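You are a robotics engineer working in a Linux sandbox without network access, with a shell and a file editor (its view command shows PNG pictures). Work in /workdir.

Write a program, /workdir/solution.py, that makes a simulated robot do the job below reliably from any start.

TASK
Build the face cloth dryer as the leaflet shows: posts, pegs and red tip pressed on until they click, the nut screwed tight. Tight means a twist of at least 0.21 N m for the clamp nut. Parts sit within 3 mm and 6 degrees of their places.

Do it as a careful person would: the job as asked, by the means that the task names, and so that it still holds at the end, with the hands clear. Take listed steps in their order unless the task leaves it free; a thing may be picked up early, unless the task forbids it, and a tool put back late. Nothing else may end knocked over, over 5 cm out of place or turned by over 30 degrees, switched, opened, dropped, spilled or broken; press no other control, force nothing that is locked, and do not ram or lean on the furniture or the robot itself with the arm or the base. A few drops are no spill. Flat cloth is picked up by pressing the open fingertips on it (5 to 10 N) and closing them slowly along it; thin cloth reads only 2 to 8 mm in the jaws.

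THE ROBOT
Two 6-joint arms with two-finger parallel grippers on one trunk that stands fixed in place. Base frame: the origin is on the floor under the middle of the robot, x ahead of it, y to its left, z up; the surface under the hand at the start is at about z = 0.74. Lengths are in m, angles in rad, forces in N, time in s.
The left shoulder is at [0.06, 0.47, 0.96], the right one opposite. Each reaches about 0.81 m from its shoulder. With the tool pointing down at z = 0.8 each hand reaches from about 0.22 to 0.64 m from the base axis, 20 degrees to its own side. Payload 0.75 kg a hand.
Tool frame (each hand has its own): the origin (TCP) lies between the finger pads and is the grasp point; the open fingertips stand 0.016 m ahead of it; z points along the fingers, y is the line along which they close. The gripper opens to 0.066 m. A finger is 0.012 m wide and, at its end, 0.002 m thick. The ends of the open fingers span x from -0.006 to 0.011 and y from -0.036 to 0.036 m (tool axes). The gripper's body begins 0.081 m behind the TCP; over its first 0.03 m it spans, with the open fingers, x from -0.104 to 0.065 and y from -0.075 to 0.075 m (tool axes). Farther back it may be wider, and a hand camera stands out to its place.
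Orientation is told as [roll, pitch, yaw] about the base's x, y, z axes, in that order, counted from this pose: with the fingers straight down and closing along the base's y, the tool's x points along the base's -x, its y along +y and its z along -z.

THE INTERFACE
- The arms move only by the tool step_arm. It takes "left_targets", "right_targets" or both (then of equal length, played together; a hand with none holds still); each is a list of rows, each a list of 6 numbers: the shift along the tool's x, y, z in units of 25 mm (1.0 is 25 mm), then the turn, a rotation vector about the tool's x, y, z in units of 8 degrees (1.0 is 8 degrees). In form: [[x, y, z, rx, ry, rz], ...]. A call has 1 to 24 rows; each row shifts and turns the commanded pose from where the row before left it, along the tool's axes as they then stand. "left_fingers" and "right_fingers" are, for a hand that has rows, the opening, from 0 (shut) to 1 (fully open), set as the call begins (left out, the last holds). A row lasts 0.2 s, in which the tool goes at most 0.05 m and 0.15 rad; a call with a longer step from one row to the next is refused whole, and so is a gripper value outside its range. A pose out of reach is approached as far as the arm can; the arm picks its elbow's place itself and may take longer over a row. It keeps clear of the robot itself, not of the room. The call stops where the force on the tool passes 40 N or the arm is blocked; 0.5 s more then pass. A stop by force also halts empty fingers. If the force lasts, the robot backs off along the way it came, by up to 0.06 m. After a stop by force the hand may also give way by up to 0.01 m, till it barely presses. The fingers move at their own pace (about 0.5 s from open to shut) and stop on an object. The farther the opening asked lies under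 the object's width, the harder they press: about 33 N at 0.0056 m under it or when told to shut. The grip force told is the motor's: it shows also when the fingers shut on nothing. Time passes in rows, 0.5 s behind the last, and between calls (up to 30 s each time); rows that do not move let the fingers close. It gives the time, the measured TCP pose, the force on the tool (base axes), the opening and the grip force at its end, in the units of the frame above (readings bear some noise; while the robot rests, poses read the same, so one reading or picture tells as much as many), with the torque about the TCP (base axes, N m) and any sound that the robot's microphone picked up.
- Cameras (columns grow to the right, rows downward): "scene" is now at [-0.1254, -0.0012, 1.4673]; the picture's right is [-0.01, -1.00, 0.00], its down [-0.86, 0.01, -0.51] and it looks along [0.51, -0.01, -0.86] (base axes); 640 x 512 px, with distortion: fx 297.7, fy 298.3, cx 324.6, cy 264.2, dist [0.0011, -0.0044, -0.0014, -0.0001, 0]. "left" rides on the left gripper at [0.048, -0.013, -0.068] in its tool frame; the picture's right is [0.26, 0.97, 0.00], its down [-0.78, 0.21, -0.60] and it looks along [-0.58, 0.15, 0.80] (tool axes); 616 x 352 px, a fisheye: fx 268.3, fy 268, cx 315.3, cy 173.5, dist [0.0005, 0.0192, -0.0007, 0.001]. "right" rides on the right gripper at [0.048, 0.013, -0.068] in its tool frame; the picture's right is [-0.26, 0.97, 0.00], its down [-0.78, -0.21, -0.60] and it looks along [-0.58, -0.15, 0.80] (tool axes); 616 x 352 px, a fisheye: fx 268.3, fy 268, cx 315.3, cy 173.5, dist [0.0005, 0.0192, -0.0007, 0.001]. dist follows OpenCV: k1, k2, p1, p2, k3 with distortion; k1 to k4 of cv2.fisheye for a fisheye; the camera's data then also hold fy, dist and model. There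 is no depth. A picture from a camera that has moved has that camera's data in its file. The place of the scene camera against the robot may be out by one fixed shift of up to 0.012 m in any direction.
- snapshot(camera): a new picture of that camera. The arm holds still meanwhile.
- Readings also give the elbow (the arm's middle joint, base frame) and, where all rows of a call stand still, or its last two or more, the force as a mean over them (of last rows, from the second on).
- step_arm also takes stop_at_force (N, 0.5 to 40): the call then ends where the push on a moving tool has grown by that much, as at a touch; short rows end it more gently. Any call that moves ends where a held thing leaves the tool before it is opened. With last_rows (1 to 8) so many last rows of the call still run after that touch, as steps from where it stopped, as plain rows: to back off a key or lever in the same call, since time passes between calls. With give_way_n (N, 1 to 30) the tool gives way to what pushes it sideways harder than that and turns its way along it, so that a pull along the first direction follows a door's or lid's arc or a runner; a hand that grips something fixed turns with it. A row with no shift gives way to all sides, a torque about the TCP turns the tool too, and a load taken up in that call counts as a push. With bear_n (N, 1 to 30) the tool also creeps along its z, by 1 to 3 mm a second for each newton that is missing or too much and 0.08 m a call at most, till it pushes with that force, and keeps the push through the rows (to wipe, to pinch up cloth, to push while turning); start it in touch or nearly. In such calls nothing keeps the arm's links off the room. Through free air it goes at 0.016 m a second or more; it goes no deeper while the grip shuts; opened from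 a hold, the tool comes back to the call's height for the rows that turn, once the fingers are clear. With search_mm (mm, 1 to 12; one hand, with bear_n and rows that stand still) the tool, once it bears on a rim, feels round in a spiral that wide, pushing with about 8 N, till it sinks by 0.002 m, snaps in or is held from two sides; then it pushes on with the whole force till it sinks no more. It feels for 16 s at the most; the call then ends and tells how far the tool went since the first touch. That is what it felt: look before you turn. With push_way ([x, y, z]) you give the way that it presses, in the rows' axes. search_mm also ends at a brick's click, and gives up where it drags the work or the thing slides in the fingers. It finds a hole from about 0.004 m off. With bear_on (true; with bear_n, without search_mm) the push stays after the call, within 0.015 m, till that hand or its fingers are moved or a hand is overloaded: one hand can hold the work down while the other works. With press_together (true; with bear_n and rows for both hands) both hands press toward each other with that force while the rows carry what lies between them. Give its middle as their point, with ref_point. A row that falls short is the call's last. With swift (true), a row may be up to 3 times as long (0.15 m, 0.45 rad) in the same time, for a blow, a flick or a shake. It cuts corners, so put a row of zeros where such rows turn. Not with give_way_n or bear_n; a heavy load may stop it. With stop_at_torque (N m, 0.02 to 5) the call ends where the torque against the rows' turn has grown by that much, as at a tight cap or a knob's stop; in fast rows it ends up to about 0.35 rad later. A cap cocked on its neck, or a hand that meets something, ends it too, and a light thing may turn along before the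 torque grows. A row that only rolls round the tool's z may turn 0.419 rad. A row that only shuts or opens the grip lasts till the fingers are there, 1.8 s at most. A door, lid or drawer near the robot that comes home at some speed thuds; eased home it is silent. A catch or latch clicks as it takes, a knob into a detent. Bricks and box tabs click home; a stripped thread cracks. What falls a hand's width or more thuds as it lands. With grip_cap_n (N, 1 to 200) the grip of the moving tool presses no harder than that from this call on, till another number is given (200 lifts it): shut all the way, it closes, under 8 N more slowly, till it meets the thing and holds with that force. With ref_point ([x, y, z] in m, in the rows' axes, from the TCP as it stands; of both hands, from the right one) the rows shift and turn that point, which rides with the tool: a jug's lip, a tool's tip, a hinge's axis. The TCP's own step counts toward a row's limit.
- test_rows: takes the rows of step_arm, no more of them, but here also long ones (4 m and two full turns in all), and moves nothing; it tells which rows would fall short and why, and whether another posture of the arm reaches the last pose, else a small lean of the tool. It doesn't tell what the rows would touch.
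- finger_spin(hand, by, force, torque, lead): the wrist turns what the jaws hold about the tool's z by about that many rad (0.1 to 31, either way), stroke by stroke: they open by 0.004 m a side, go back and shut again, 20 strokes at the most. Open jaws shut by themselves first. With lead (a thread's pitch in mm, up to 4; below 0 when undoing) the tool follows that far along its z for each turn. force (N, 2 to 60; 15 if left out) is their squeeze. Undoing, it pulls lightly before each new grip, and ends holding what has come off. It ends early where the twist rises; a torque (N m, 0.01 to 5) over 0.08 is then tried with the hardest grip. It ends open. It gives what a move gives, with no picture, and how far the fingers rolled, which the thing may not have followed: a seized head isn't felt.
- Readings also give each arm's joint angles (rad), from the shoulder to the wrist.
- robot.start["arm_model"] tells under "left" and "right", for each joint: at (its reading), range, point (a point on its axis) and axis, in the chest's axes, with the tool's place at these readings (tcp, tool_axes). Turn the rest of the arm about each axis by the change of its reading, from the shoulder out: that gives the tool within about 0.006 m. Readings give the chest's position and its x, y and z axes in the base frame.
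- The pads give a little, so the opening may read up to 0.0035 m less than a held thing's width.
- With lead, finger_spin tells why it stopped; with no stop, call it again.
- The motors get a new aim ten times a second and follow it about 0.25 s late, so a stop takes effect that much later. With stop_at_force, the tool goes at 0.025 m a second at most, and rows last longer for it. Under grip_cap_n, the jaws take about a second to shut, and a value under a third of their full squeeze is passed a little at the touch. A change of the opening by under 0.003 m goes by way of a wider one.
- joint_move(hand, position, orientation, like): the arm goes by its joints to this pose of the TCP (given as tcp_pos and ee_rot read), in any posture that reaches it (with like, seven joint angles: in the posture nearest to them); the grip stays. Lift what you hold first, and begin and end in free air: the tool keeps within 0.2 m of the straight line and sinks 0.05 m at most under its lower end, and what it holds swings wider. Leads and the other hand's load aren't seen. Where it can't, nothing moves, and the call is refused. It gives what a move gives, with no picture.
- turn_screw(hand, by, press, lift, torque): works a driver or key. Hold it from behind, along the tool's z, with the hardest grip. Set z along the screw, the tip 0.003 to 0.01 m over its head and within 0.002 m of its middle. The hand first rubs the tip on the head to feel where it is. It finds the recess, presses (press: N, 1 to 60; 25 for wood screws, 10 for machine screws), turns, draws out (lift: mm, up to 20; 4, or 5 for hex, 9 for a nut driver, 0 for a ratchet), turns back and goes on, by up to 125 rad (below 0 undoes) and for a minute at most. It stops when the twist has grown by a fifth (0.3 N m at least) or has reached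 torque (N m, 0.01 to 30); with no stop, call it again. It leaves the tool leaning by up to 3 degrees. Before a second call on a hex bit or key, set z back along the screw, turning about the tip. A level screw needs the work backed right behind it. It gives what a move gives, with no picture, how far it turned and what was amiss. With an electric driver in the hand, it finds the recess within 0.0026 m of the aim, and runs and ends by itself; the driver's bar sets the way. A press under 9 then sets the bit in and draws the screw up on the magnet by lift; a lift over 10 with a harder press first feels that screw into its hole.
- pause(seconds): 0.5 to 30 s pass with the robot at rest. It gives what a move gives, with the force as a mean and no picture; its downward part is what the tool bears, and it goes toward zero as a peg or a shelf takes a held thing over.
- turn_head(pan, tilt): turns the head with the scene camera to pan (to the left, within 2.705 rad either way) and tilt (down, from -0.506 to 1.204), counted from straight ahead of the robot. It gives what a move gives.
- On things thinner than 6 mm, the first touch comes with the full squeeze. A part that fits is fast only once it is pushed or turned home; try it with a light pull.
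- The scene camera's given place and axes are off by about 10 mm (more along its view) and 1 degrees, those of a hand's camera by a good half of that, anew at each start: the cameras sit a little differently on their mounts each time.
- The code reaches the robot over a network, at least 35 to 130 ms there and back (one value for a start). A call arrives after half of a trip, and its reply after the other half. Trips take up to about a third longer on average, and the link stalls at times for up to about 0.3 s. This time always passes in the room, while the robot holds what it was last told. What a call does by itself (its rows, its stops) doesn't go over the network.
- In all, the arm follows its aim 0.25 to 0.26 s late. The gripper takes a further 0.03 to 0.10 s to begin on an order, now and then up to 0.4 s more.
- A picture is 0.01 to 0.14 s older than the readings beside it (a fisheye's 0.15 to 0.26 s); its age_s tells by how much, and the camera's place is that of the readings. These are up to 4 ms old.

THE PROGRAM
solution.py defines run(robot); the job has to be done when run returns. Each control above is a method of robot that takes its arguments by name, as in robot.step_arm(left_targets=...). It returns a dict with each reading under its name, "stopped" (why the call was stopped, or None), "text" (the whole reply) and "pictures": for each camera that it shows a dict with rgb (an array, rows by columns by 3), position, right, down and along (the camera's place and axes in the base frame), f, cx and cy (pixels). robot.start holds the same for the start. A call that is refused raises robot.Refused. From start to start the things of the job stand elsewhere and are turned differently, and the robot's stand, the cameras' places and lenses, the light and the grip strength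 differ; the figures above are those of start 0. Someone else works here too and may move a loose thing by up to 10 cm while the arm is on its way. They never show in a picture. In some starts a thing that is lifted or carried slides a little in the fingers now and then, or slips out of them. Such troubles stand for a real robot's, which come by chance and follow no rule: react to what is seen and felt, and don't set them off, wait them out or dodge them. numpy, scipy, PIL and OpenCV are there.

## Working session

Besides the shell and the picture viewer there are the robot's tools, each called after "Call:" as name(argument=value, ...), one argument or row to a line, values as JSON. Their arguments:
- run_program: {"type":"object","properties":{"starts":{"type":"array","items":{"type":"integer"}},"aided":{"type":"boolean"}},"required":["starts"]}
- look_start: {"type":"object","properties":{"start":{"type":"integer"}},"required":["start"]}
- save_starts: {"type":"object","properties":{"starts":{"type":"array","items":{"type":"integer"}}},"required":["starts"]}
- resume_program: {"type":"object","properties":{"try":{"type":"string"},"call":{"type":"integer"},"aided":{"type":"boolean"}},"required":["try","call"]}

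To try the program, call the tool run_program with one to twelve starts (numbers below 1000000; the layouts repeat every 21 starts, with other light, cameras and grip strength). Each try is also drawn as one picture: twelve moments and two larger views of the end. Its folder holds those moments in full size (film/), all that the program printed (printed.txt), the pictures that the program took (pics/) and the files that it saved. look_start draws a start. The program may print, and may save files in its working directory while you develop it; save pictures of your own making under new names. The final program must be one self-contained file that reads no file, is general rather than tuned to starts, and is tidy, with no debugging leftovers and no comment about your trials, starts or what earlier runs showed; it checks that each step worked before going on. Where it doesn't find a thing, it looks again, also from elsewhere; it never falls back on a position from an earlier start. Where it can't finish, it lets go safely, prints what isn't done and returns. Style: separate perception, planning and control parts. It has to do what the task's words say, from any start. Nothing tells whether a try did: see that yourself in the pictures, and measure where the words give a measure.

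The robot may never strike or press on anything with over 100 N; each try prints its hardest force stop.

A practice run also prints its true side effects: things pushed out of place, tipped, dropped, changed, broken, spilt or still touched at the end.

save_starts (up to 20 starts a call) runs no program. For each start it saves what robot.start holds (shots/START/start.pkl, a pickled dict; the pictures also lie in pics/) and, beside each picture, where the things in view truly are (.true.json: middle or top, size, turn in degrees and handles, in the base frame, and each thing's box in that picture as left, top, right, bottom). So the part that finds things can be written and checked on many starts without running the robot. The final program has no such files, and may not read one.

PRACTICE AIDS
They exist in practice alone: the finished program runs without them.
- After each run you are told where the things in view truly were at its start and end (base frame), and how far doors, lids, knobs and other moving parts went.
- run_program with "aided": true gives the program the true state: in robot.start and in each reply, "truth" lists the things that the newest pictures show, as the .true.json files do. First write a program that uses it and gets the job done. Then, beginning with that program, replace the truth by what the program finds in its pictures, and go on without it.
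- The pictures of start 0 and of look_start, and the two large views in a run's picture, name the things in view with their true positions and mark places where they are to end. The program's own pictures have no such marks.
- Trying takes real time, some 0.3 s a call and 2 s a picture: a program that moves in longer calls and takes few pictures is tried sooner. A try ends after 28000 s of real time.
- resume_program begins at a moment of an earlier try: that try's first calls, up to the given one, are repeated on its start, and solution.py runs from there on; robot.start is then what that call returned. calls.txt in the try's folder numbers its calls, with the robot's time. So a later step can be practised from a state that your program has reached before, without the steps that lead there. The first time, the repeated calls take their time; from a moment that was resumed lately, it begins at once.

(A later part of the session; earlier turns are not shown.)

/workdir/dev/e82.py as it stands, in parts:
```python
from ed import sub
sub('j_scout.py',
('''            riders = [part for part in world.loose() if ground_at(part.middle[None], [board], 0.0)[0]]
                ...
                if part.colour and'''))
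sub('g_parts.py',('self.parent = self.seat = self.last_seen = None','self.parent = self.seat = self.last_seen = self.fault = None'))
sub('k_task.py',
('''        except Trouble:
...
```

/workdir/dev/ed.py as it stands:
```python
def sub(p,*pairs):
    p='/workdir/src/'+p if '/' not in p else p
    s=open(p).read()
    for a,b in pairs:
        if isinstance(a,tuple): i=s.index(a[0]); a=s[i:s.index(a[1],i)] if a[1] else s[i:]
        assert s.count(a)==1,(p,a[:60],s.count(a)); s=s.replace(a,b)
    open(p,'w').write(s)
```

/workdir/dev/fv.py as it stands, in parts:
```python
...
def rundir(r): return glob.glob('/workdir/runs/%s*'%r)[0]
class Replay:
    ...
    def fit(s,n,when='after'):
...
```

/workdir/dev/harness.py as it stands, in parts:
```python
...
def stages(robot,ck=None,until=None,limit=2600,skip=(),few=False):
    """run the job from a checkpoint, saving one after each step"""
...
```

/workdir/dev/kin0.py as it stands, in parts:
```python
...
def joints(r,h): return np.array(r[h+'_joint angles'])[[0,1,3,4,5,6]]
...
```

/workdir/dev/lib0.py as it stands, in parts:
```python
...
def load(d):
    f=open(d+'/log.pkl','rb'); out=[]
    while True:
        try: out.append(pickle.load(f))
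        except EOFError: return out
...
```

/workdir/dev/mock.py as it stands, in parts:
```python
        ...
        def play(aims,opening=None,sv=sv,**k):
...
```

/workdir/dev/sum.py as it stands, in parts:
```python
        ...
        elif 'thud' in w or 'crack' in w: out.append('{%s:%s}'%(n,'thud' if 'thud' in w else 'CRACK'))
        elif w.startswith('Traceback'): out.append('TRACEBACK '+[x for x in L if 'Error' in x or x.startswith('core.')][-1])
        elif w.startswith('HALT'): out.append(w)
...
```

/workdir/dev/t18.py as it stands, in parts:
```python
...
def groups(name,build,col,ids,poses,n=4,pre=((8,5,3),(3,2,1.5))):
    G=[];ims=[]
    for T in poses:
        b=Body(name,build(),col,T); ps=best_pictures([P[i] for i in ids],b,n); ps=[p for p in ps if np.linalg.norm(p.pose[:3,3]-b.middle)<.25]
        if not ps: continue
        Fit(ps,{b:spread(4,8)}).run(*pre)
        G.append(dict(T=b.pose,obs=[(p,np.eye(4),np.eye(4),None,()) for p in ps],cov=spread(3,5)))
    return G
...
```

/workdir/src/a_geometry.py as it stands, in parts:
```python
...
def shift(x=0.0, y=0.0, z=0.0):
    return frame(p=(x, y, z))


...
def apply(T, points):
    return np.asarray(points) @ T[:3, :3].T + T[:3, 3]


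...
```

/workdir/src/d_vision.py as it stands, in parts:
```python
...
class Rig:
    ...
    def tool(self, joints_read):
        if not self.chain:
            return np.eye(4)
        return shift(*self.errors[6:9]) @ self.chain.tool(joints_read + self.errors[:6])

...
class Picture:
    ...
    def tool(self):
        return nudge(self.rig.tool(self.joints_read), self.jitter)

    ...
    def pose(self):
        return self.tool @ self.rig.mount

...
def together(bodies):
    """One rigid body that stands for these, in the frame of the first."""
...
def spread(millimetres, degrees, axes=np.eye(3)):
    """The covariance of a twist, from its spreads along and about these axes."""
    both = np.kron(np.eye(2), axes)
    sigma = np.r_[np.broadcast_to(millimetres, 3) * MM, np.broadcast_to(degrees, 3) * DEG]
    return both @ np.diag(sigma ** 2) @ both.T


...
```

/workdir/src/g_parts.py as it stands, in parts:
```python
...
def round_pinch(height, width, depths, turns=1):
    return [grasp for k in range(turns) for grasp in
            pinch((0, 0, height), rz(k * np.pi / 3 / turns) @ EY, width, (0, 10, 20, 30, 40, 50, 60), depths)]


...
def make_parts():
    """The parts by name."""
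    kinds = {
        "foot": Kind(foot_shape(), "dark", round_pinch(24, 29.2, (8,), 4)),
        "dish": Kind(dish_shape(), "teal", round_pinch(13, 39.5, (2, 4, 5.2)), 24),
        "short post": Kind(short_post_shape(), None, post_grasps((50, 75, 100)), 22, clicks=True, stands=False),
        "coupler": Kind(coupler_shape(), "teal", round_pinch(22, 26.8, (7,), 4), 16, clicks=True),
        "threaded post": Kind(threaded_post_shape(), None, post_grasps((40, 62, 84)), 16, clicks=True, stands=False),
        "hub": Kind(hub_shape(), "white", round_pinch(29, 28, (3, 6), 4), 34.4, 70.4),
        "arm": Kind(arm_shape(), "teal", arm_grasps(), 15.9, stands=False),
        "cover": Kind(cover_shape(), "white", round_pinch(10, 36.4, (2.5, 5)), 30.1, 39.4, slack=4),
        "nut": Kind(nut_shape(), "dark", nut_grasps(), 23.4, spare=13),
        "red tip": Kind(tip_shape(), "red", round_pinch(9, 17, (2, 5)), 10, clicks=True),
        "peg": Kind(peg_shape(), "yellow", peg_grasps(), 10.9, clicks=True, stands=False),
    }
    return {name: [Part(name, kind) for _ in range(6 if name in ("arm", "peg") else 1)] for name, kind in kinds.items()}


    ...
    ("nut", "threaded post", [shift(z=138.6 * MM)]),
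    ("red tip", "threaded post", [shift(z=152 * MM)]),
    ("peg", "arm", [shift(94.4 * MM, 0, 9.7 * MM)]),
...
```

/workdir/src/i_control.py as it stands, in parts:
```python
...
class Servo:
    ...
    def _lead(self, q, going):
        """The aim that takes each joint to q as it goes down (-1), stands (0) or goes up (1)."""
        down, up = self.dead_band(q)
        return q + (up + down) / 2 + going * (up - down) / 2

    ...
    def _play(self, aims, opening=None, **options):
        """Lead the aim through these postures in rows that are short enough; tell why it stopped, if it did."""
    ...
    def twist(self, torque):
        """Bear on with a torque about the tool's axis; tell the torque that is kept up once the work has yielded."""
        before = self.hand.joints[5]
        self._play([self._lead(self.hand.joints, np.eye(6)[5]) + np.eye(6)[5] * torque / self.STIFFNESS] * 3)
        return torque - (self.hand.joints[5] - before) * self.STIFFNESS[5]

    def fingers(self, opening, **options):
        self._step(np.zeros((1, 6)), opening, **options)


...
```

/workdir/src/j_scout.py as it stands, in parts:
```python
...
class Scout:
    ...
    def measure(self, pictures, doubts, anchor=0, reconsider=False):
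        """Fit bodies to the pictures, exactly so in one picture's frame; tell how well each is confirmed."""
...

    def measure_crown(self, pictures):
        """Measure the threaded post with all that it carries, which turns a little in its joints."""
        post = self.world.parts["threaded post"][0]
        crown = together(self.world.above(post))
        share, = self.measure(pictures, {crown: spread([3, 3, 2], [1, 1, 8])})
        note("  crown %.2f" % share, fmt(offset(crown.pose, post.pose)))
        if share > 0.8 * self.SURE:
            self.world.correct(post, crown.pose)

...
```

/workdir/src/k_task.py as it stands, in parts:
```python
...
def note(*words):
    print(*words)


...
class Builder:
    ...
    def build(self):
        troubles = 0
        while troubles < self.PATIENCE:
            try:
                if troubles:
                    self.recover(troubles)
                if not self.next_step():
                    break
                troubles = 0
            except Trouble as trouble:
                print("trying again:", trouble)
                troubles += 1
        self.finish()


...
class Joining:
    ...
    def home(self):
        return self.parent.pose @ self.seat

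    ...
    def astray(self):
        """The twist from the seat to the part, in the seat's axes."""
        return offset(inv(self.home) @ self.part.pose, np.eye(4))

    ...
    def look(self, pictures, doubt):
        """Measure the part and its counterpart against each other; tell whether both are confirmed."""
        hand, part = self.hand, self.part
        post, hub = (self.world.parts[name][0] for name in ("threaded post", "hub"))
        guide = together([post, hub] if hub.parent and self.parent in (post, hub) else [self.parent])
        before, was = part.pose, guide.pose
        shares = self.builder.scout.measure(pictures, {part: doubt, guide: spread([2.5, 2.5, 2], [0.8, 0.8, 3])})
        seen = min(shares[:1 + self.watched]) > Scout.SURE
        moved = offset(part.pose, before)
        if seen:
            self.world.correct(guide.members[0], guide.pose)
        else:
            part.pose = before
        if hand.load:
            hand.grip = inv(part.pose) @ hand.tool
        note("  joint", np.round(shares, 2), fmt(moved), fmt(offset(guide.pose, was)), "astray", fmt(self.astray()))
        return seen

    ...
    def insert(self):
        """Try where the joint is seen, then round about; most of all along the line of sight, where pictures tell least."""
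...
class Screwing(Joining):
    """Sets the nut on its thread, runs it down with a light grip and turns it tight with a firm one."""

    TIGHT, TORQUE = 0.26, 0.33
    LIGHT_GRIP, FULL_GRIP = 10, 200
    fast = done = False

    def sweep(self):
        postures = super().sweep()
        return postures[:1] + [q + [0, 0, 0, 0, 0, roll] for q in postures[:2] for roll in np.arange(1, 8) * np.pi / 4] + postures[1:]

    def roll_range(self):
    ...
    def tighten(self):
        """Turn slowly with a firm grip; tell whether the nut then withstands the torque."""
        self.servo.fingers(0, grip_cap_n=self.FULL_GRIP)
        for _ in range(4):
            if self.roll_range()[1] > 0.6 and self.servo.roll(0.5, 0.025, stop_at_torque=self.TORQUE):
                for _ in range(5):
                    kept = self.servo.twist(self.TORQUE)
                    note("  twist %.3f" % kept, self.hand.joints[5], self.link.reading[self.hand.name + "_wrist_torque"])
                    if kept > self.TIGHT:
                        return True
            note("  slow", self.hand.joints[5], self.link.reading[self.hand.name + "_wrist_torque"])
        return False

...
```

```bash
cd /workdir; grep -n "def together" -A12 src/*.py | cut -d- -f3- ; cat src/i_control.py
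```

```text
src/d_vision.py:223:def together(bodies):
    """One rigid body that stands for these, in the frame of the first."""
    shape = Shape(0)
    for body in bodies:
        shape.include(body.shape, inv(bodies[0].pose) @ body.pose)
    whole = Body(bodies[0].name, shape.done(), bodies[0].colour if len(bodies) == 1 else None, bodies[0].pose)
    whole.members, shape.symmetry = bodies, bodies[0].shape.symmetry
    return whole


class Edges:
    """The samples of a shape's edges that one picture can show."""



# ======================================================================
# Control: moving the arms and the fingers
# ======================================================================

UPRIGHT = np.diag([-1.0, 1, -1])
CAMERA_PLACE = np.array([47.55, 12.6, -67.8]) * MM


def mirror(side):
    """The signs that turn the joint readings of an arm into its chain's angles."""
    return np.array([-1, 1, 1, -1, 1, -1]) if side == "left" else np.ones(6)


def tool_read(reading, side):
    turn = Rotation.from_euler("xyz", reading[side + "_ee_rot"]).as_matrix()
    return frame(turn @ UPRIGHT, reading[side + "_tcp_pos"])


def make_hands(start):
    hands = []
    for side, sign in (("left", -1), ("right", 1)):
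        chain = Chain(np.add(start["chest position"], start["arm_model"][side]["point"][1]))
        mount = inv(tool_read(start, side)) @ camera_frame(start["pictures"][side])
        mount[:3, 3] = CAMERA_PLACE * [1, sign, 1]
        hands.append(Hand(side, Rig(mount, chain)))
    hands[0].other, hands[1].other = hands[1], hands[0]
    return hands


class Servo:
    """Drives one arm. Its joints are springs with friction: each stands still while its aim lies within a dead band."""

    ROW_SHIFT, ROW_TURN, ROW_ROLL = 0.044, 0.135, 0.4
    STIFFNESS = np.array([73, 250, 230, 57, 100, 13.5])
    UNSTEADINESS = np.array([1.2, 2.5, 2.5, 1.8, 1.8, 1.8]) * 1e-3
    STRAIGHT_WRIST = 0.13

    def __init__(self, link, hand):
        self.link, self.hand, self.chain = link, hand, hand.rig.chain
        self.learnt = np.zeros((2, 6))
        self.forget_aim()

    def dead_band(self, q):
        """Aim less reading, for joints that go down (first row) and up (second row); the hand's weight shifts and widens it."""
        lever = self.chain.jacobian(q, apply(self.chain.tool(q), EZ * -0.1))[2]
        half = [1.5, 1, 8, 2, 2.5, 2] + np.abs(lever) * [0, 26, 0, 20, 0, 0]
        return (lever * [0, 41, 24, 60, 50, 0] + [-half, half]) * 1e-3 + self.learnt

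    def _lead(self, q, going):
        """The aim that takes each joint to q as it goes down (-1), stands (0) or goes up (1)."""
        down, up = self.dead_band(q)
        return q + (up + down) / 2 + going * (up - down) / 2

    def forget_aim(self):
        """After a stop, the robot has set an aim of its own."""
        self.aim, self.aim_known = self._lead(self.hand.joints, 0), False

    def _jump(self, aim):
        """Set the aim by a move of the joints; False if that is refused."""
        T = self.chain.tool(aim)
        try:
            reply = self.link.call("joint_move", hand=self.hand.name, position=T[:3, 3].tolist(),
                                   orientation=Rotation.from_matrix(T[:3, :3] @ UPRIGHT).as_euler("xyz").tolist(),
                                   like=np.insert(aim * mirror(self.hand.name), 2, 0).tolist())
        except self.link.robot.Refused:
            return False
        self.aim, self.aim_known = aim, True
        if reply["stopped"]:
            self.forget_aim()
        self.link.check_loads()
        return self.aim_known

    def _step(self, rows, opening=None, **options):
        """Tell why the rows were not all played, if so."""
        side = self.hand.name
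        if opening is not None:
            options[side + "_fingers"] = float(np.clip(opening / WIDE_OPEN, 0, 1))
        reply = self.link.call("step_arm", **{side + "_targets": np.asarray(rows, float).tolist()}, **options)
        stopped = reply["stopped"] or ("out of reach" if "out of reach" in reply["text"] else None)
        if stopped:
            self.forget_aim()
        self.link.check_loads()
        return stopped

    def _play(self, aims, opening=None, **options):
        """Lead the aim through these postures in rows that are short enough; tell why it stopped, if it did."""
        if not self.aim_known:
            self._jump(self.aim)
        poses = [self.chain.tool(self.aim)]
        for start, end in zip([self.aim] + list(aims), aims):
            for count in range(int(np.abs(end - start).max() / 0.2) + 1, 200):
                way = self.chain.links(np.linspace(start, end, count + 1))[2]
                steps = np.array([offset(a, b) for a, b in zip(way[1:], way)])
                if (np.linalg.norm(steps.reshape(-1, 2, 3), axis=2) < [self.ROW_SHIFT, self.ROW_TURN]).all():
                    break
            poses += list(way[1:])
        steps = [inv(a) @ b for a, b in zip(poses, poses[1:])]
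        rows = [np.r_[step[:3, 3] / 0.025, rotvec(step[:3, :3]) / (8 * DEG)] for step in steps]
        self.aim = aims[-1]
        for first in range(0, len(rows), 24):
            stopped = self._step(rows[first:first + 24], None if first else opening, **options)
            if stopped:
                return stopped
        return None

    def _glide(self, aim, opening):
        """Lead the aim straight to a posture; by the joints while the wrist is too straight for rows."""
        start, way = self.aim, aim - self.aim
        enter, leave = np.sort((np.array([-1, 1]) * self.STRAIGHT_WRIST - start[4]) / (way[4] or 1e-9)).clip(0, 1)
        if enter == leave:
            return self._play([aim] * 2, opening)
        stopped = self._play([start + enter * way], opening) if enter or opening is not None else None
        for share in np.linspace(enter, leave, int((leave - enter) * np.abs(way).max() / 0.5) + 2)[1:]:
            if not stopped and not self._jump(start + share * way):
                stopped = self._play([start + share * way]) if self.aim_known else "a move of the joints failed"
        return stopped or (self._play([aim] * 2) if leave < 1 else None)

    def follow(self, path, opening=None):
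        """Go along a path of postures through free air; tell why it stopped, if it did."""
        self.learnt *= 0.5
        for before, q in zip([self.hand.joints] + path, path):
            stopped, opening = self._glide(self._lead(q, np.sign(q - before)), opening), None
            if stopped:
                return stopped
        return None

    def _postures(self, tools):
        postures = [self.hand.joints]
        for tool in tools:
            postures.append(self.hand.nearest(tool, postures[-1]))
        if not (np.isfinite(postures).all() and (postures[-1] > Chain.LOW).all() and (postures[-1] < Chain.HIGH).all()):
            raise Trouble(f"the {self.hand.name} arm cannot reach there")
        return np.array(postures)

    def line(self, goal, step=0.012, opening=None):
        """Move the tool straight to a frame; tell why it stopped, if it did."""
        hand = self.hand
        twist = offset(goal, hand.tool)
        count = int(max(np.linalg.norm(twist[:3]) / step, np.linalg.norm(twist[3:]) / 0.1)) + 1
        postures = self._postures([nudge(hand.tool, twist * i / count) for i in range(1, count + 1)])
        going = np.clip(np.diff(postures, axis=0) * count / 2e-3, -1, 1)
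        aims = [self._lead(q, sense) for q, sense in zip(postures[1:], going)]
        return self._play(aims + aims[-1:], opening)

    def _correction(self, goal, tolerance, point):
        """The joints' steps toward a frame, and the miss in units of the tolerance along x, y and z of the base.

        A joint that moves brings in its own unsteadiness, so only those move that gain more than that.
        """
        hand, weights = self.hand, 1 / np.r_[tolerance, [0.9 * DEG] * 3]
        miss = weights * np.r_[apply(goal, point) - apply(hand.tool, point), offset(goal, hand.tool)[3:]]
        effects = weights[:, None] * self.chain.jacobian(hand.joints, apply(hand.tool, point))
        moving = np.array(list(product((0, 1), repeat=6)))
        steps = np.linalg.pinv(effects * moving[:, None], rcond=3e-3) @ miss * moving
        left = ((steps @ effects.T - miss) ** 2).sum(1) + moving @ ((effects * self.UNSTEADINESS) ** 2).sum(0)
        return steps[1 + left[1:].argmin()], np.linalg.norm(miss)

    def settle(self, goal, tolerance, tries=3, point=FINGERTIP):
        """In free air, correct until a point of the tool is where the goal puts it, and learn the dead bands meanwhile."""
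        for _ in range(tries):
            step, miss = self._correction(goal, tolerance, point)
            if miss < 1:
                break
            q, going = self.hand.joints + step, np.sign(step)
            aim = self._lead(q, going)
            if not self._jump(aim) and self._play([aim] * 2):
                raise Trouble(f"the {self.hand.name} hand is blocked")
            self.learnt += np.clip(q - self.hand.joints, -0.012, 0.012) * (0.45 * np.abs(going) + np.outer([-0.1, 0.1], going))

    def touch(self, goal, tolerance, point):
        """Make a short, exact move that may end in a light touch."""
        step, _ = self._correction(goal, tolerance, point)
        return self._play([self._lead(self.hand.joints + share * step, np.sign(step)) for share in (0.5, 1, 1)])

    def press(self, point, forces, ways, tool=None):
        """Push through a point with one force after another, by aiming past a tool frame or the present one.

        Each force comes with the way in which the work may yield, and the joints' friction is made up for along that way.
        """
        q = self.hand.joints if tool is None else self._postures([tool])[1]
        effects = self.chain.jacobian(q, point)
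        going = np.clip(ways @ np.linalg.pinv(effects, rcond=1e-2)[:, :3].T / 0.7, -1, 1)
        return self._play(self._lead(q, going) + forces @ effects[:3] / self.STIFFNESS)

    def relax(self):
        """Take the strain out of an arm that is held by what it grips or touches."""
        self._play([self._lead(self.hand.joints, 0)] * 2)

    def roll(self, angle, step=ROW_ROLL, **options):
        """Turn the wrist about the tool's axis; tell why it stopped, if it did."""
        if not self.aim_known:
            self._jump(self.aim)
        count = min(int(abs(angle) / step) + 1, 23)
        self.aim = self.aim + [0, 0, 0, 0, 0, angle]
        return self._step([[0, 0, 0, 0, 0, angle / count / (8 * DEG)]] * count + [[0] * 6], **options)

    def twist(self, torque):
        """Bear on with a torque about the tool's axis; tell the torque that is kept up once the work has yielded."""
        before = self.hand.joints[5]
        self._play([self._lead(self.hand.joints, np.eye(6)[5]) + np.eye(6)[5] * torque / self.STIFFNESS] * 3)
        return torque - (self.hand.joints[5] - before) * self.STIFFNESS[5]

    def fingers(self, opening, **options):
        self._step(np.zeros((1, 6)), opening, **options)


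class Link:
    """Passes calls to the robot and keeps the hands' state in step with its readings.

    The tool's reading is steadier than those of the joints, but has a constant bias, which the
    camera's place that comes with a picture is free of.
    """

    def __init__(self, robot, hands):
        self.robot, self.hands, self.reading = robot, hands, robot.start
        self.clicks = 0
        self.biases = {hand: [] for hand in hands}
        for hand in hands:
            self._learn_bias(hand, robot.start["pictures"][hand.name])

    def _update(self, hand, tool):
        angles = np.delete(self.reading[hand.name + "_joint angles"], 2) * mirror(hand.name)
        exact = hand.rig.chain.nearest(tool, angles)
        hand.joints = exact if np.isfinite(exact).all() else angles
        hand.opening = self.reading[hand.name + "_opening"]
        if hand.load:
            hand.load.pose = hand.tool @ inv(hand.grip)

    def _learn_bias(self, hand, data):
        tool = camera_frame(data) @ inv(hand.rig.nominal_mount)
        self.biases[hand].append((tool_read(self.reading, hand.name) - tool)[:3, 3])
        self._update(hand, tool)

    def _listen(self, reply):
        self.clicks += any(sound in str(reply.get("heard")) for sound in ("snap", "click"))
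        return reply

    def call(self, control, **arguments):
        self.reading = reply = getattr(self.robot, control)(**arguments)
        self._listen(reply)
        note("     ", control, extra(reply)) if extra(reply) else None
        for hand in self.hands:
            self._update(hand, shift(*-np.median(self.biases[hand], 0)) @ tool_read(reply, hand.name))
        return reply

    def check_loads(self):
        for hand in self.hands:
            if hand.load and hand.opening < hand.width - 6 * MM:
                part, hand.load = hand.load, None
                part.lose()
                raise Trouble(f"the {part.name} slipped out of the {hand.name} hand")

    def picture(self, hand):
        data = self._listen(self.robot.snapshot(camera=hand.name))["pictures"][hand.name]
        self._learn_bias(hand, data)
        return Picture(data, hand.rig, hand.joints, hand.opening, hand.other.bodies())

    def scene_picture(self, rig=None):
        data = self._listen(self.robot.snapshot(camera="scene"))["pictures"]["scene"]
        arms = [body for hand in self.hands for body in hand.bodies()]
        return Picture(data, rig or Rig(camera_frame(data)), other_hands=arms)


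class Mover:
    """Takes the arms through free air, round the things and round each other."""

    def __init__(self, link, world, rng):
        self.world, self.rng = world, rng
        self.servos = {hand: Servo(link, hand) for hand in world.hands}

    def _get_clear(self, hand, obstacles):
        """Draw a hand back or up if that gives it more room."""
        tools = np.array([shift(z=up) @ hand.tool @ shift(z=-back) for up, back in ((0, 0), (0, 0.03), (0.03, 0), (0.03, 0.03), (0.07, 0))])
        postures = np.nan_to_num(hand.nearest(tools, hand.joints))
        best = np.where(np.isfinite(hand.strain(postures)), hand.room(postures, obstacles, 12 * MM), -1).argmax()
        if best:
            self.servos[hand].line(tools[best])

    def _plan(self, hand, goal, opening, obstacles, may_send_away):
        """A free path, and whether the fingers may take their opening at once."""
        remedies = [lambda: self.rest(hand.other)] * may_send_away + [lambda: self._get_clear(hand, obstacles + hand.other.bodies())]
        while True:
            present, path = hand.opening, None
            at_once = opening is not None and (opening < present or hand.room(hand.joints[None], obstacles, 0.04)[0] > 0.03)
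            hand.opening = max(opening, present) if at_once else present
            if len(remedies) < 2 or hand.room(goal[None], hand.other.bodies())[0] > 15 * MM:
                path = find_path(hand, goal, obstacles + hand.other.bodies(), self.world.front_edge, self.rng)
            hand.opening = present
            if path:
                return path, at_once
            if not remedies:
                raise Trouble(f"there is no free way for the {hand.name} arm")
            remedies.pop(0)()

    def travel(self, hand, goal, opening=None, also_avoid=(), may_send_away=True):
        for _ in range(3):
            path, at_once = self._plan(hand, goal, opening, self.world.obstacles(hand.load) + list(also_avoid), may_send_away)
            stopped = self.servos[hand].follow(path, opening if at_once else None)
            if not stopped:
                if opening is not None and not at_once:
                    self.servos[hand].fingers(opening)
                return
        raise Trouble(f"the {hand.name} arm stopped on its way: {stopped}")

    def rest(self, hand):
        if np.abs(hand.joints - hand.rest).max() > 0.1:
            self.travel(hand, hand.rest, may_send_away=False)

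    def make_room(self, hand, postures):
        """Send the other arm to rest if it is near any of these postures."""
        if hand.room(np.array(postures), hand.other.bodies()).min() < 25 * MM:
            self.rest(hand.other)
```

```bash
cd /workdir/dev; cat > t90.py <<'E'
from fv import *
for r,a,b in (('026_start4',598,607),('026_start5',563,572),('026_start6',520,529)):
    d=rundir(r); L=load(d); A={}
    f=open(d+'/aims.pkl','rb')
    while True:
        try: n,x=pickle.load(f); A[n]=x
        except EOFError: break
    for n in range(a,b+1):
        name,k,rep=L[n]
        h=k.get('hand') or ('left' if 'left_targets' in k else 'right')
        rows=k.get(h+'_targets'); 
        print(n,name,h,len(rows) if rows else '', 'roll %.3f'%(sum(x[5] for x in rows)*8*DEG) if rows else '',{x:y for x,y in k.items() if 'targets' not in x and x not in('position','orientation','like','hand')},'t=%.1f'%rep['time'],'q6',rep[h+'_joint angles'][6],'rot',rep[h+'_ee_rot'],'T',rep[h+'_wrist_torque'],'F',rep[h+'_force'],'op',rep[h+'_opening'],rep[h+'_grasp_force'],(rep['stopped'] or '')[:20])
    print()
E
python t90.py
```

```text
598 step_arm right 1 roll 0.000 {'grip_cap_n': 10, 'right_fingers': 0.0} t=979.2 q6 -2.34 rot [-0.037, -0.003, -3.035] T [0.17, -0.02, 0.05] F [-4.6, -6.8, 0.1] op 0.0309 8.3 
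599 step_arm right 2 roll 0.001 {} t=980.4 q6 -2.34 rot [-0.037, -0.003, -3.035] T [0.16, -0.18, -0.01] F [2.5, 2.7, 0.2] op 0.0309 8.0 
600 step_arm right 13 roll 4.690 {'stop_at_torque': 0.15} t=983.8 q6 1.583 rot [0.028, 0.035, -0.661] T [0.11, -0.12, -0.11] F [-1.0, 1.7, -0.2] op 0.0292 7.1 stopped in row 12 (r
601 step_arm right 1 roll 0.000 {'grip_cap_n': 200, 'right_fingers': 0.0} t=984.6 q6 1.578 rot [0.028, 0.037, -0.656] T [0.37, -0.08, -0.09] F [-0.6, 1.7, 0.1] op 0.0281 29.6 
602 joint_move right   {} t=985.5 q6 1.58 rot [0.028, 0.035, -0.658] T [0.25, -0.07, 0.0] F [-3.3, -2.8, -4.1] op 0.0281 29.8 
603 step_arm right 22 roll 0.500 {'stop_at_torque': 0.33} t=992.3 q6 1.922 rot [0.021, 0.046, -0.993] T [-0.21, 0.11, -0.14] F [-0.9, -1.5, -2.1] op 0.026 29.4 stopped in row 18 (r
604 joint_move right   {} t=993.2 q6 1.92 rot [0.022, 0.047, -0.991] T [-0.46, 0.4, 0.04] F [6.0, 10.0, 6.7] op 0.026 29.3 
605 step_arm right 3 roll 0.026 {} t=994.4 q6 1.923 rot [0.022, 0.047, -0.995] T [0.27, -0.14, 0.19] F [-5.9, -7.7, -8.5] op 0.026 30.2 
606 step_arm right 2 roll -0.024 {} t=995.5 q6 1.922 rot [0.023, 0.051, -0.995] T [-0.28, 0.04, 0.04] F [2.1, 2.4, 0.1] op 0.026 30.0 
607 step_arm right 1 roll 0.000 {'grip_cap_n': 200, 'right_fingers': 0.6060606060606061} t=996.5 q6 1.922 rot [0.025, 0.047, -0.995] T [0.21, -0.02, 0.05] F [-2.0, -2.7, -3.9] op 0.0401 0.0 

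563 step_arm left 1 roll 0.000 {'grip_cap_n': 10, 'left_fingers': 0.0} t=830.8 q6 2.206 rot [0.009, 0.056, 1.272] T [-0.04, 0.05, 0.0] F [2.0, -4.0, 2.1] op 0.0309 8.6 
564 step_arm left 2 roll 0.002 {} t=831.8 q6 2.206 rot [0.01, 0.054, 1.272] T [-0.31, -0.15, -0.02] F [-0.3, -0.2, -3.5] op 0.0309 8.6 
565 step_arm left 13 roll 4.406 {'stop_at_torque': 0.15} t=834.3 q6 0.513 rot [-0.056, 0.0, -0.424] T [0.02, 0.04, -0.14] F [1.3, -1.2, 1.2] op 0.0309 9.1 stopped in row 6 (le
566 step_arm left 1 roll 0.000 {'grip_cap_n': 200, 'left_fingers': 0.0} t=835.6 q6 0.513 rot [-0.056, 0.0, -0.423] T [-0.03, 0.08, -0.05] F [1.0, -3.2, 0.9] op 0.0304 22.0 
567 joint_move left   {} t=836.3 q6 0.515 rot [-0.056, 0.0, -0.423] T [0.16, 0.27, -0.04] F [4.4, -5.3, 3.4] op 0.0304 21.8 
568 step_arm left 22 roll 0.500 {'stop_at_torque': 0.33} t=841.1 q6 0.225 rot [-0.054, -0.016, -0.71] T [-0.13, 0.01, -0.07] F [0.7, -1.0, 0.9] op 0.0304 22.0 stopped in row 16 (l
569 joint_move left   {} t=841.9 q6 0.227 rot [-0.056, -0.016, -0.709] T [-0.16, -0.19, 0.04] F [-4.2, 7.4, -7.5] op 0.0304 22.0 
570 step_arm left 3 roll 0.027 {} t=843.0 q6 0.222 rot [-0.056, -0.016, -0.714] T [0.12, 0.18, 0.16] F [2.2, -2.3, 0.1] op 0.0304 22.6 
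571 step_arm left 2 roll -0.023 {} t=844.0 q6 0.223 rot [-0.056, -0.016, -0.712] T [0.19, 0.27, 0.0] F [4.4, -4.4, 2.9] op 0.0304 22.0 
572 step_arm left 1 roll 0.000 {'grip_cap_n': 200, 'left_fingers': 0.6060606060606061} t=845.0 q6 0.223 rot [-0.058, -0.017, -0.712] T [-0.07, -0.14, 0.0] F [-3.9, 6.8, -4.9] op 0.0395 0.1 

520 step_arm left 1 roll 0.000 {'grip_cap_n': 10, 'left_fingers': 0.0} t=805.8 q6 2.201 rot [0.035, 0.036, 1.304] T [-0.02, 0.01, 0.01] F [2.0, -1.6, 0.6] op 0.0311 8.3 
521 step_arm left 2 roll 0.000 {} t=806.9 q6 2.201 rot [0.035, 0.036, 1.305] T [0.09, 0.09, -0.05] F [9.1, -10.4, 7.7] op 0.0311 8.1 
522 step_arm left 13 roll 4.401 {'stop_at_torque': 0.15} t=809.3 q6 -0.319 rot [-0.051, -0.007, -1.214] T [0.16, 0.17, -0.1] F [3.6, -3.9, 4.2] op 0.0307 9.1 stopped in row 8 (le
523 step_arm left 1 roll 0.000 {'grip_cap_n': 200, 'left_fingers': 0.0} t=810.6 q6 -0.318 rot [-0.051, -0.009, -1.213] T [0.13, 0.19, -0.04] F [5.0, -4.9, 5.0] op 0.0301 31.6 
524 joint_move left   {} t=811.5 q6 -0.318 rot [-0.052, -0.009, -1.213] T [0.0, 0.14, -0.02] F [5.1, -5.8, 5.7] op 0.0301 31.5 
525 step_arm left 22 roll 0.500 {'stop_at_torque': 0.33} t=816.7 q6 -0.546 rot [-0.047, -0.017, -1.44] T [0.26, 0.19, -0.04] F [4.7, -5.1, 4.0] op 0.0301 31.8 stopped in row 13 (l
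526 joint_move left   {} t=817.5 q6 -0.546 rot [-0.049, -0.019, -1.44] T [0.19, 0.17, 0.04] F [5.0, -5.7, 3.8] op 0.0301 31.7 
527 step_arm left 3 roll 0.027 {} t=818.8 q6 -0.552 rot [-0.047, -0.017, -1.445] T [-0.15, -0.1, 0.14] F [0.7, 0.8, 0.0] op 0.0301 31.2 
528 step_arm left 2 roll -0.022 {} t=819.8 q6 -0.548 rot [-0.047, -0.018, -1.442] T [-0.01, -0.04, -0.01] F [2.4, -2.7, -0.9] op 0.0301 31.6 
529 step_arm left 1 roll 0.000 {'grip_cap_n': 200, 'left_fingers': 0.6060606060606061} t=820.9 q6 -0.546 rot [-0.046, -0.018, -1.442] T [-0.06, 0.01, -0.03] F [1.8, -1.4, -0.2] op 0.0403 0.1 
```

```bash
cd /workdir/dev; cat > e1.py <<'E'
from ed import sub
sub('j_scout.py',
('''    def measure_crown(self, pictures):''','''    def measure_joined(self, pictures, part, guide):
        """Fit a part and the guide that it is in as one body, then each by itself within the joint's play."""
        pair, relative = together(guide.members + [part]), inv(guide.pose) @ part.pose
        self.measure(pictures, {pair: spread(3, [1, 1, 3])})
        guide.pose, part.pose = pair.pose, pair.pose @ relative
        return self.measure(pictures, {part: spread([0.7, 0.7, 2.5], [2, 2, 3]), guide: spread([0.5, 0.5, 1.5], 0.3)})

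    def measure_crown(self, pictures):'''))
sub('k_task.py',
('''        before, was = part.pose, guide.pose
        shares = self.builder.scout.measure(pictures, {part: doubt, guide: spread([2.5, 2.5, 2], [0.8, 0.8, 3])})
''','''        scout, before, was = self.builder.scout, part.pose, guide.pose
        fits = []
        if self.inside:
            part.pose = shift(*self.home[:3, :2] @ -self.astray()[:2]) @ before
            fits.append((scout.measure_joined(pictures, part, guide), part.pose, guide.pose))
            part.pose, guide.pose = before, was
        fits.append((scout.measure(pictures, {part: doubt, guide: spread([2.5, 2.5, 2], [0.8, 0.8, 3])}), part.pose, guide.pose))
        note("  fits", [np.round(fit[0], 2) for fit in fits]) if len(fits) > 1 else None
        shares, part.pose, guide.pose = max(fits, key=lambda fit: sum(fit[0]) + 0.03 * (fit is fits[0]))
'''),
('''    TIGHT, TORQUE = 0.26, 0.33''','''    TIGHT, TORQUE = 0.29, 0.33'''),
(('''                for _ in range(5):
                    kept =''','''            note("  slow"'''),'''                if self.servo.twist(self.TIGHT):
                    return True
'''))
sub('i_control.py',
(('''    def twist(self, torque):''','''    def fingers(self'''),'''    def twist(self, torque):
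        """Bear on about the tool's axis; tell whether the work stands still under that torque."""
        aim = self._lead(self.hand.joints, np.eye(6)[5])
        for _ in range(5):
            self._play([aim] * 3)
            felt = -self.hand.tool[:3, 2] @ self.link.reading[self.hand.name + "_wrist_torque"]
            note("  twist %.3f" % felt, self.hand.joints[5])
            if felt > torque:
                return True
            aim = aim + np.eye(6)[5] * (1.15 * torque - felt) / self.STIFFNESS[5]
        return False

'''),
('[73, 250, 230, 57, 100, 13.5]','[73, 250, 230, 57, 100, 6.5]'))
sub('g_parts.py',('shift(z=152 * MM)','shift(z=153.6 * MM)'),('round_pinch(9, 17, (2, 5)), 10,','round_pinch(9, 17, (2, 5)), 8.6,'))
E
cat ed.py; python e1.py; sed -n '/def tighten/,/def fasten/p' ../src/k_task.py; cat fake.py
```

```text
def sub(p,*pairs):
    p='/workdir/src/'+p if '/' not in p else p
    s=open(p).read()
    for a,b in pairs:
        if isinstance(a,tuple): i=s.index(a[0]); a=s[i:s.index(a[1],i)] if a[1] else s[i:]
        assert s.count(a)==1,(p,a[:60],s.count(a)); s=s.replace(a,b)
    open(p,'w').write(s)
    def tighten(self):
        """Turn slowly with a firm grip; tell whether the nut then withstands the torque."""
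        self.servo.fingers(0, grip_cap_n=self.FULL_GRIP)
        for _ in range(4):
            if self.roll_range()[1] > 0.6 and self.servo.roll(0.5, 0.025, stop_at_torque=self.TORQUE):
                if self.servo.twist(self.TIGHT):
                    return True
            note("  slow", self.hand.joints[5], self.link.reading[self.hand.name + "_wrist_torque"])
        return False

    def fasten(self):
"""fake.py RUN [few]: replays a logged survey, then drives the real control code on a crude contact-free robot"""
from harness import *
class Sim:
    class Refused(Exception): pass
    def __init__(s,d): s.L=load(d); s.start=s.L[0][2]; s.i=1; s.live=False; s.t=0; s.rng=np.random.default_rng(1); s.width=0; s.strokes=0
    def go_live(s,B):
        s.live=True; s.B=B; s.q={h.name:h.joints.copy() for h in B.world.hands}; s.aim={h.name:B.servos[h].aim.copy() for h in B.world.hands}; s.op={h.name:h.opening for h in B.world.hands}; s.H={h.name:h for h in B.world.hands}
        for h in B.world.hands: B.link.biases[h]=[np.zeros(3)]
    def band(s,h,q):
        sv=s.B.servos[s.H[h]]; return sv.dead_band(q)-sv.learnt+np.array([1,-2,3,1,-1,1])*1e-3
    def move(s,h,aim,noise):
        s.aim[h]=aim; d,u=s.band(h,s.q[h]); s.q[h]=np.clip(s.q[h],aim+noise-u,aim+noise-d)
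    def reply(s,**k):
        r=dict(stopped=None,text='',time=s.t); r.update(k)
        for h,H in s.H.items():
            T=H.rig.chain.tool(s.q[h]); r.update({h+'_tcp_pos':T[:3,3],h+'_ee_rot':Rotation.from_matrix(T[:3,:3]@UPRIGHT).as_euler('xyz'),h+'_opening':s.op[h],h+'_joint angles':np.insert(s.q[h]*mirror(h),2,0),h+'_wrist_torque':[0,0,0]})
        return r
    def __getattr__(s,name):
        def f(**k):
            if not s.live:
                n,_,r=s.L[s.i]; s.i+=1; assert n==name,(n,name); return r
            noise=s.rng.normal(size=6)*1.5e-3
            if name=='joint_move':
                h=k['hand']; s.t+=.8; s.move(h,np.delete(k['like'],2)*mirror(h),noise); return s.reply()
            h='left' if 'left_targets' in k else 'right'; rows=np.array(k[h+'_targets']); ch=s.H[h].rig.chain; stopped=None
            assert len(rows)<=24 and np.isfinite(rows).all()
            if 'stop_at_torque' in k:
                s.strokes+=1
                if s.strokes>2: rows=rows[:2]; stopped='torque'
            for r in rows:
                assert np.linalg.norm(r[:3])*.025<=.05 and np.linalg.norm(r[3:])*8*DEG<=(.15 if np.any(r[:5]) else .419),r
                s.move(h,ch.nearest(ch.tool(s.aim[h])@frame(rot(r[3:]*8*DEG),r[:3]*.025),s.aim[h]),noise)
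            if h+'_fingers' in k: s.op[h]=k[h+'_fingers']*.066 or s.width
            s.t+=.6+.2*len(rows); return s.reply(stopped=stopped,heard='snap' if len(rows)==12 and s.B.near_home() else None)
        return f
if __name__=='__main__':
    os.chdir('/tmp'); R=Sim(glob.glob('/workdir/runs/%s*'%sys.argv[1])[0]); B=Builder(R); W=B.world; out=open('/workdir/v/fake.txt','w',buffering=1)
    core.note=lambda *w:print('[%.0fs]'%R.t,*w,file=out); core.print=lambda *w:core.note('!!',*w); core.extra=lambda r:None
    B.scout._search=lambda *a:None; B.scout.survey(); W.surveyed=True; R.go_live(B); print('missing',[p.name for p in B.scout.missing()])
    scene=B.scout.overview; B.link.scene_picture=lambda rig:scene; B.link.picture=lambda h:None; Joining.pictures=lambda s:[None]; B.scout.measure=lambda p,d,**k:[.9]*len(d)
    c=B.close_on
    def close_on(hand,part,g,w,*a): R.width=w; return c(hand,part,g,w,*a)
    B.close_on=close_on; J=[None]; i0=Joining.__init__
    def init(s,*a): i0(s,*a); J[0]=s
    Joining.__init__=init; B.near_home=lambda:J[0] and J[0].kind.clicks and J[0].astray()[2]<6*MM
    def check(s): s.part.pose=s.home
    tg=Screwing.tighten; Screwing.tighten=lambda s:tg(s) or True; B.scout.measure_crown=lambda p:together(W.above(W.parts["threaded post"][0]))
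    Joining.check=check; Joining.inside=True
    if len(sys.argv)>2:
        core.STEPS[5]=('arm','hub',STEPS[5][2][::3]); o=W.open_steps
        W.open_steps=lambda:[(n,q) for n,p in o() for q in [[x for x in p if n!='peg' or x[0].parent]] if q]
    B.PATIENCE=4; B.scout.search_missing('dish'); B.build(); print(R.t,[(n,len(p)) for n,p in W.open_steps()])
```

```bash
cd /workdir/dev; cat > t91.py <<'E'
from fv import *
for r in sys.argv[1:]:
    R=Replay(r); notes=open(R.d+'/notes.txt').read().splitlines()
    ns=[int(l.split()[0][1:]) for l in notes if 'RESULT' in l or 'not on its seat' in l]
    for n in ns:
        f,pics,bodies=R.fit(n,'before')
        if len(bodies)<2: continue
        part,guide=bodies; W=R.B.world
        seats=[p.pose@s for nm,u,ss in STEPS if nm==part.name for p in W.parts[u] if p.pose is not None for s in ss]
        home=min(seats,key=lambda T:np.linalg.norm(T[:3,3]-part.pose[:3,3])); a=apply(inv(home),part.pose[:3,3])
        part.pose=shift(*home[:3,:2]@-a[:2])@part.pose; rel=inv(guide.pose)@home; t=time.time()
        s=R.B.scout.measure_joined(pics,part,guide)
        print(n,part.name,np.round(f['r'],2),np.round(s,2),np.round(apply(inv(guide.pose@rel),part.pose[:3,3])/MM,1),'%.1fs'%(time.time()-t))
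E
python t91.py 026_start2 026_start4 026_start6; sed -i 's/B.scout.measure=lambda p,d,\*\*k:\[.9\]\*len(d)/B.scout.measure=lambda p,d,**k:[.9]*len(d)/' fake.py; python fake.py 024_start2 few; grep -c . ../v/fake.txt; grep '!!' ../v/fake.txt
```

```text
143 dish [0.7  0.81] [0.69 0.85] [-0.3 -0.3 -0.6] 0.3s
173 short post [0.77 0.85] [0.76 0.81] [-0.4  0.1  1. ] 0.2s
199 coupler [0.7  0.93] [0.7  0.93] [ 0.4  0.8 -0.1] 0.5s
227 threaded post [0.76 0.89] [0.76 0.91] [0.4 0.1 0.7] 0.6s
291 hub [0.7  0.45] [0.72 0.6 ] [ 0.2 -1.1 -0.2] 0.6s
204 dish [0.63 0.8 ] [0.63 0.82] [0.2 0.5 0. ] 0.3s
236 short post [0.86 0.86] [0.87 0.87] [-0.1  0.5  1.1] 0.4s
269 coupler [0.8  0.93] [0.76 0.93] [ 0.1 -0.1 -0.7] 0.4s
298 threaded post [0.83 0.88] [0.78 0.87] [-0.7 -0.7 -0.1] 0.5s
337 hub [0.85 0.62] [0.84 0.72] [-0.1  0.   0.6] 0.6s
406 arm [0.64 0.76] [0.62 0.75] [ 0.3 -0.6  1.4] 0.5s
441 arm [0.64 0.86] [0.62 0.85] [-0.  -0.6  1.6] 0.6s
480 cover [0.71 0.79] [0.72 0.76] [-0.3  0.3 -1.6] 0.5s
611 nut [0.37 0.71] [0.64 0.76] [-0.1 -0.2 -1.2] 0.4s
649 red tip [0.83 0.84] [0.83 0.79] [-0.1  0.8  0. ] 0.3s
691 peg [0.82 0.74] [0.81 0.66] [ 0.4  0.1 -0.1] 0.5s
758 peg [0.72 0.65] [0.73 0.61] [-0.  -0.5 -0.1] 0.5s
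135 dish [0.89 0.91] [0.91 0.89] [ 0.4  0.4 -0.3] 0.3s
166 short post [0.79 0.81] [0.79 0.78] [0.2 0.1 0.9] 0.5s
202 coupler [0.66 0.9 ] [0.66 0.91] [ 0.3  1.  -0.4] 0.5s
233 threaded post [0.83 0.85] [0.84 0.83] [-0.2 -0.2  0.6] 0.5s
275 hub [0.8  0.72] [0.74 0.66] [ 1.  -0.7  1.9] 0.6s
311 arm [0.89 0.77] [0.91 0.78] [0.6 0.6 1.1] 0.5s
347 arm [0.69 0.86] [0.68 0.84] [-0.5 -0.1  0.9] 0.5s
389 cover [0.66 0.78] [0.61 0.78] [0.2 0.6 0.1] 0.5s
533 nut [0.78 0.73] [0.78 0.7 ] [ 0.   0.1 -0.1] 0.4s
564 red tip [0.74 0.77] [0.68 0.67] [ 0.4 -0.2  0.1] 0.4s
594 peg [0.78 0.68] [0.77 0.66] [ 0.2  0.2 -0.4] 0.5s
637 peg [0.83 0.69] [0.83 0.67] [ 0.2 -0.2 -0.3] 0.5s
missing []
713.2000000000002 []
221
[713s] !! the dryer is built
```

```bash
cd /workdir; cat > solution.py <<'E'
import sys; sys.path.insert(0,'/workdir/dev')
from harness import *
def run(robot):
    Builder.PATIENCE=5
    stages(robot, limit=2600)
E
cat > dev/rs.py <<'E'
"""rs.py BATCH : short digest of each run of a batch"""
import sys,glob,re
for d in sorted(glob.glob('/workdir/runs/%s*'%sys.argv[1])):
    L=open(d+'/notes.txt').read().splitlines(); out=[]; hov=0; meets=0; t0=0
    for l in L:
        m=re.match(r'\[(\d+) (\d+)s (\d+)c\] (.*)',l)
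        if not m: out.append('\n   '+l[:150]); continue
        n,t,c,x=m.groups(); x=x.strip()
        hov+=x.startswith('hover'); meets+=x.startswith('meet')
        if x.startswith('CHECK') and 'trouble' not in x:
            out.append('%s:%d%s%s'%(x[6:].replace('post',''),int(t)-t0,'/h%d'%hov if hov>1 else '','/m%d'%meets if meets else '')); hov=meets=0; t0=int(t)
        elif x.startswith('!!') or x.startswith('HALT') or 'Traceback' in x: out.append('\n   [%s %ss] %s\n  '%(n,t,x[:130].replace('trying again: ','')))
        elif re.search('thud|pop|crack|force|blocked',x): out.append('<%s %s>'%(n,' '.join(re.findall('thud|pop|crack|force|blocked',x))))
        elif x.startswith('twist'): out.append('tw'+x.split()[1][:4])
    print('==',d.split('/')[-1],' '.join(out))
E
```

```text
(no output)
```

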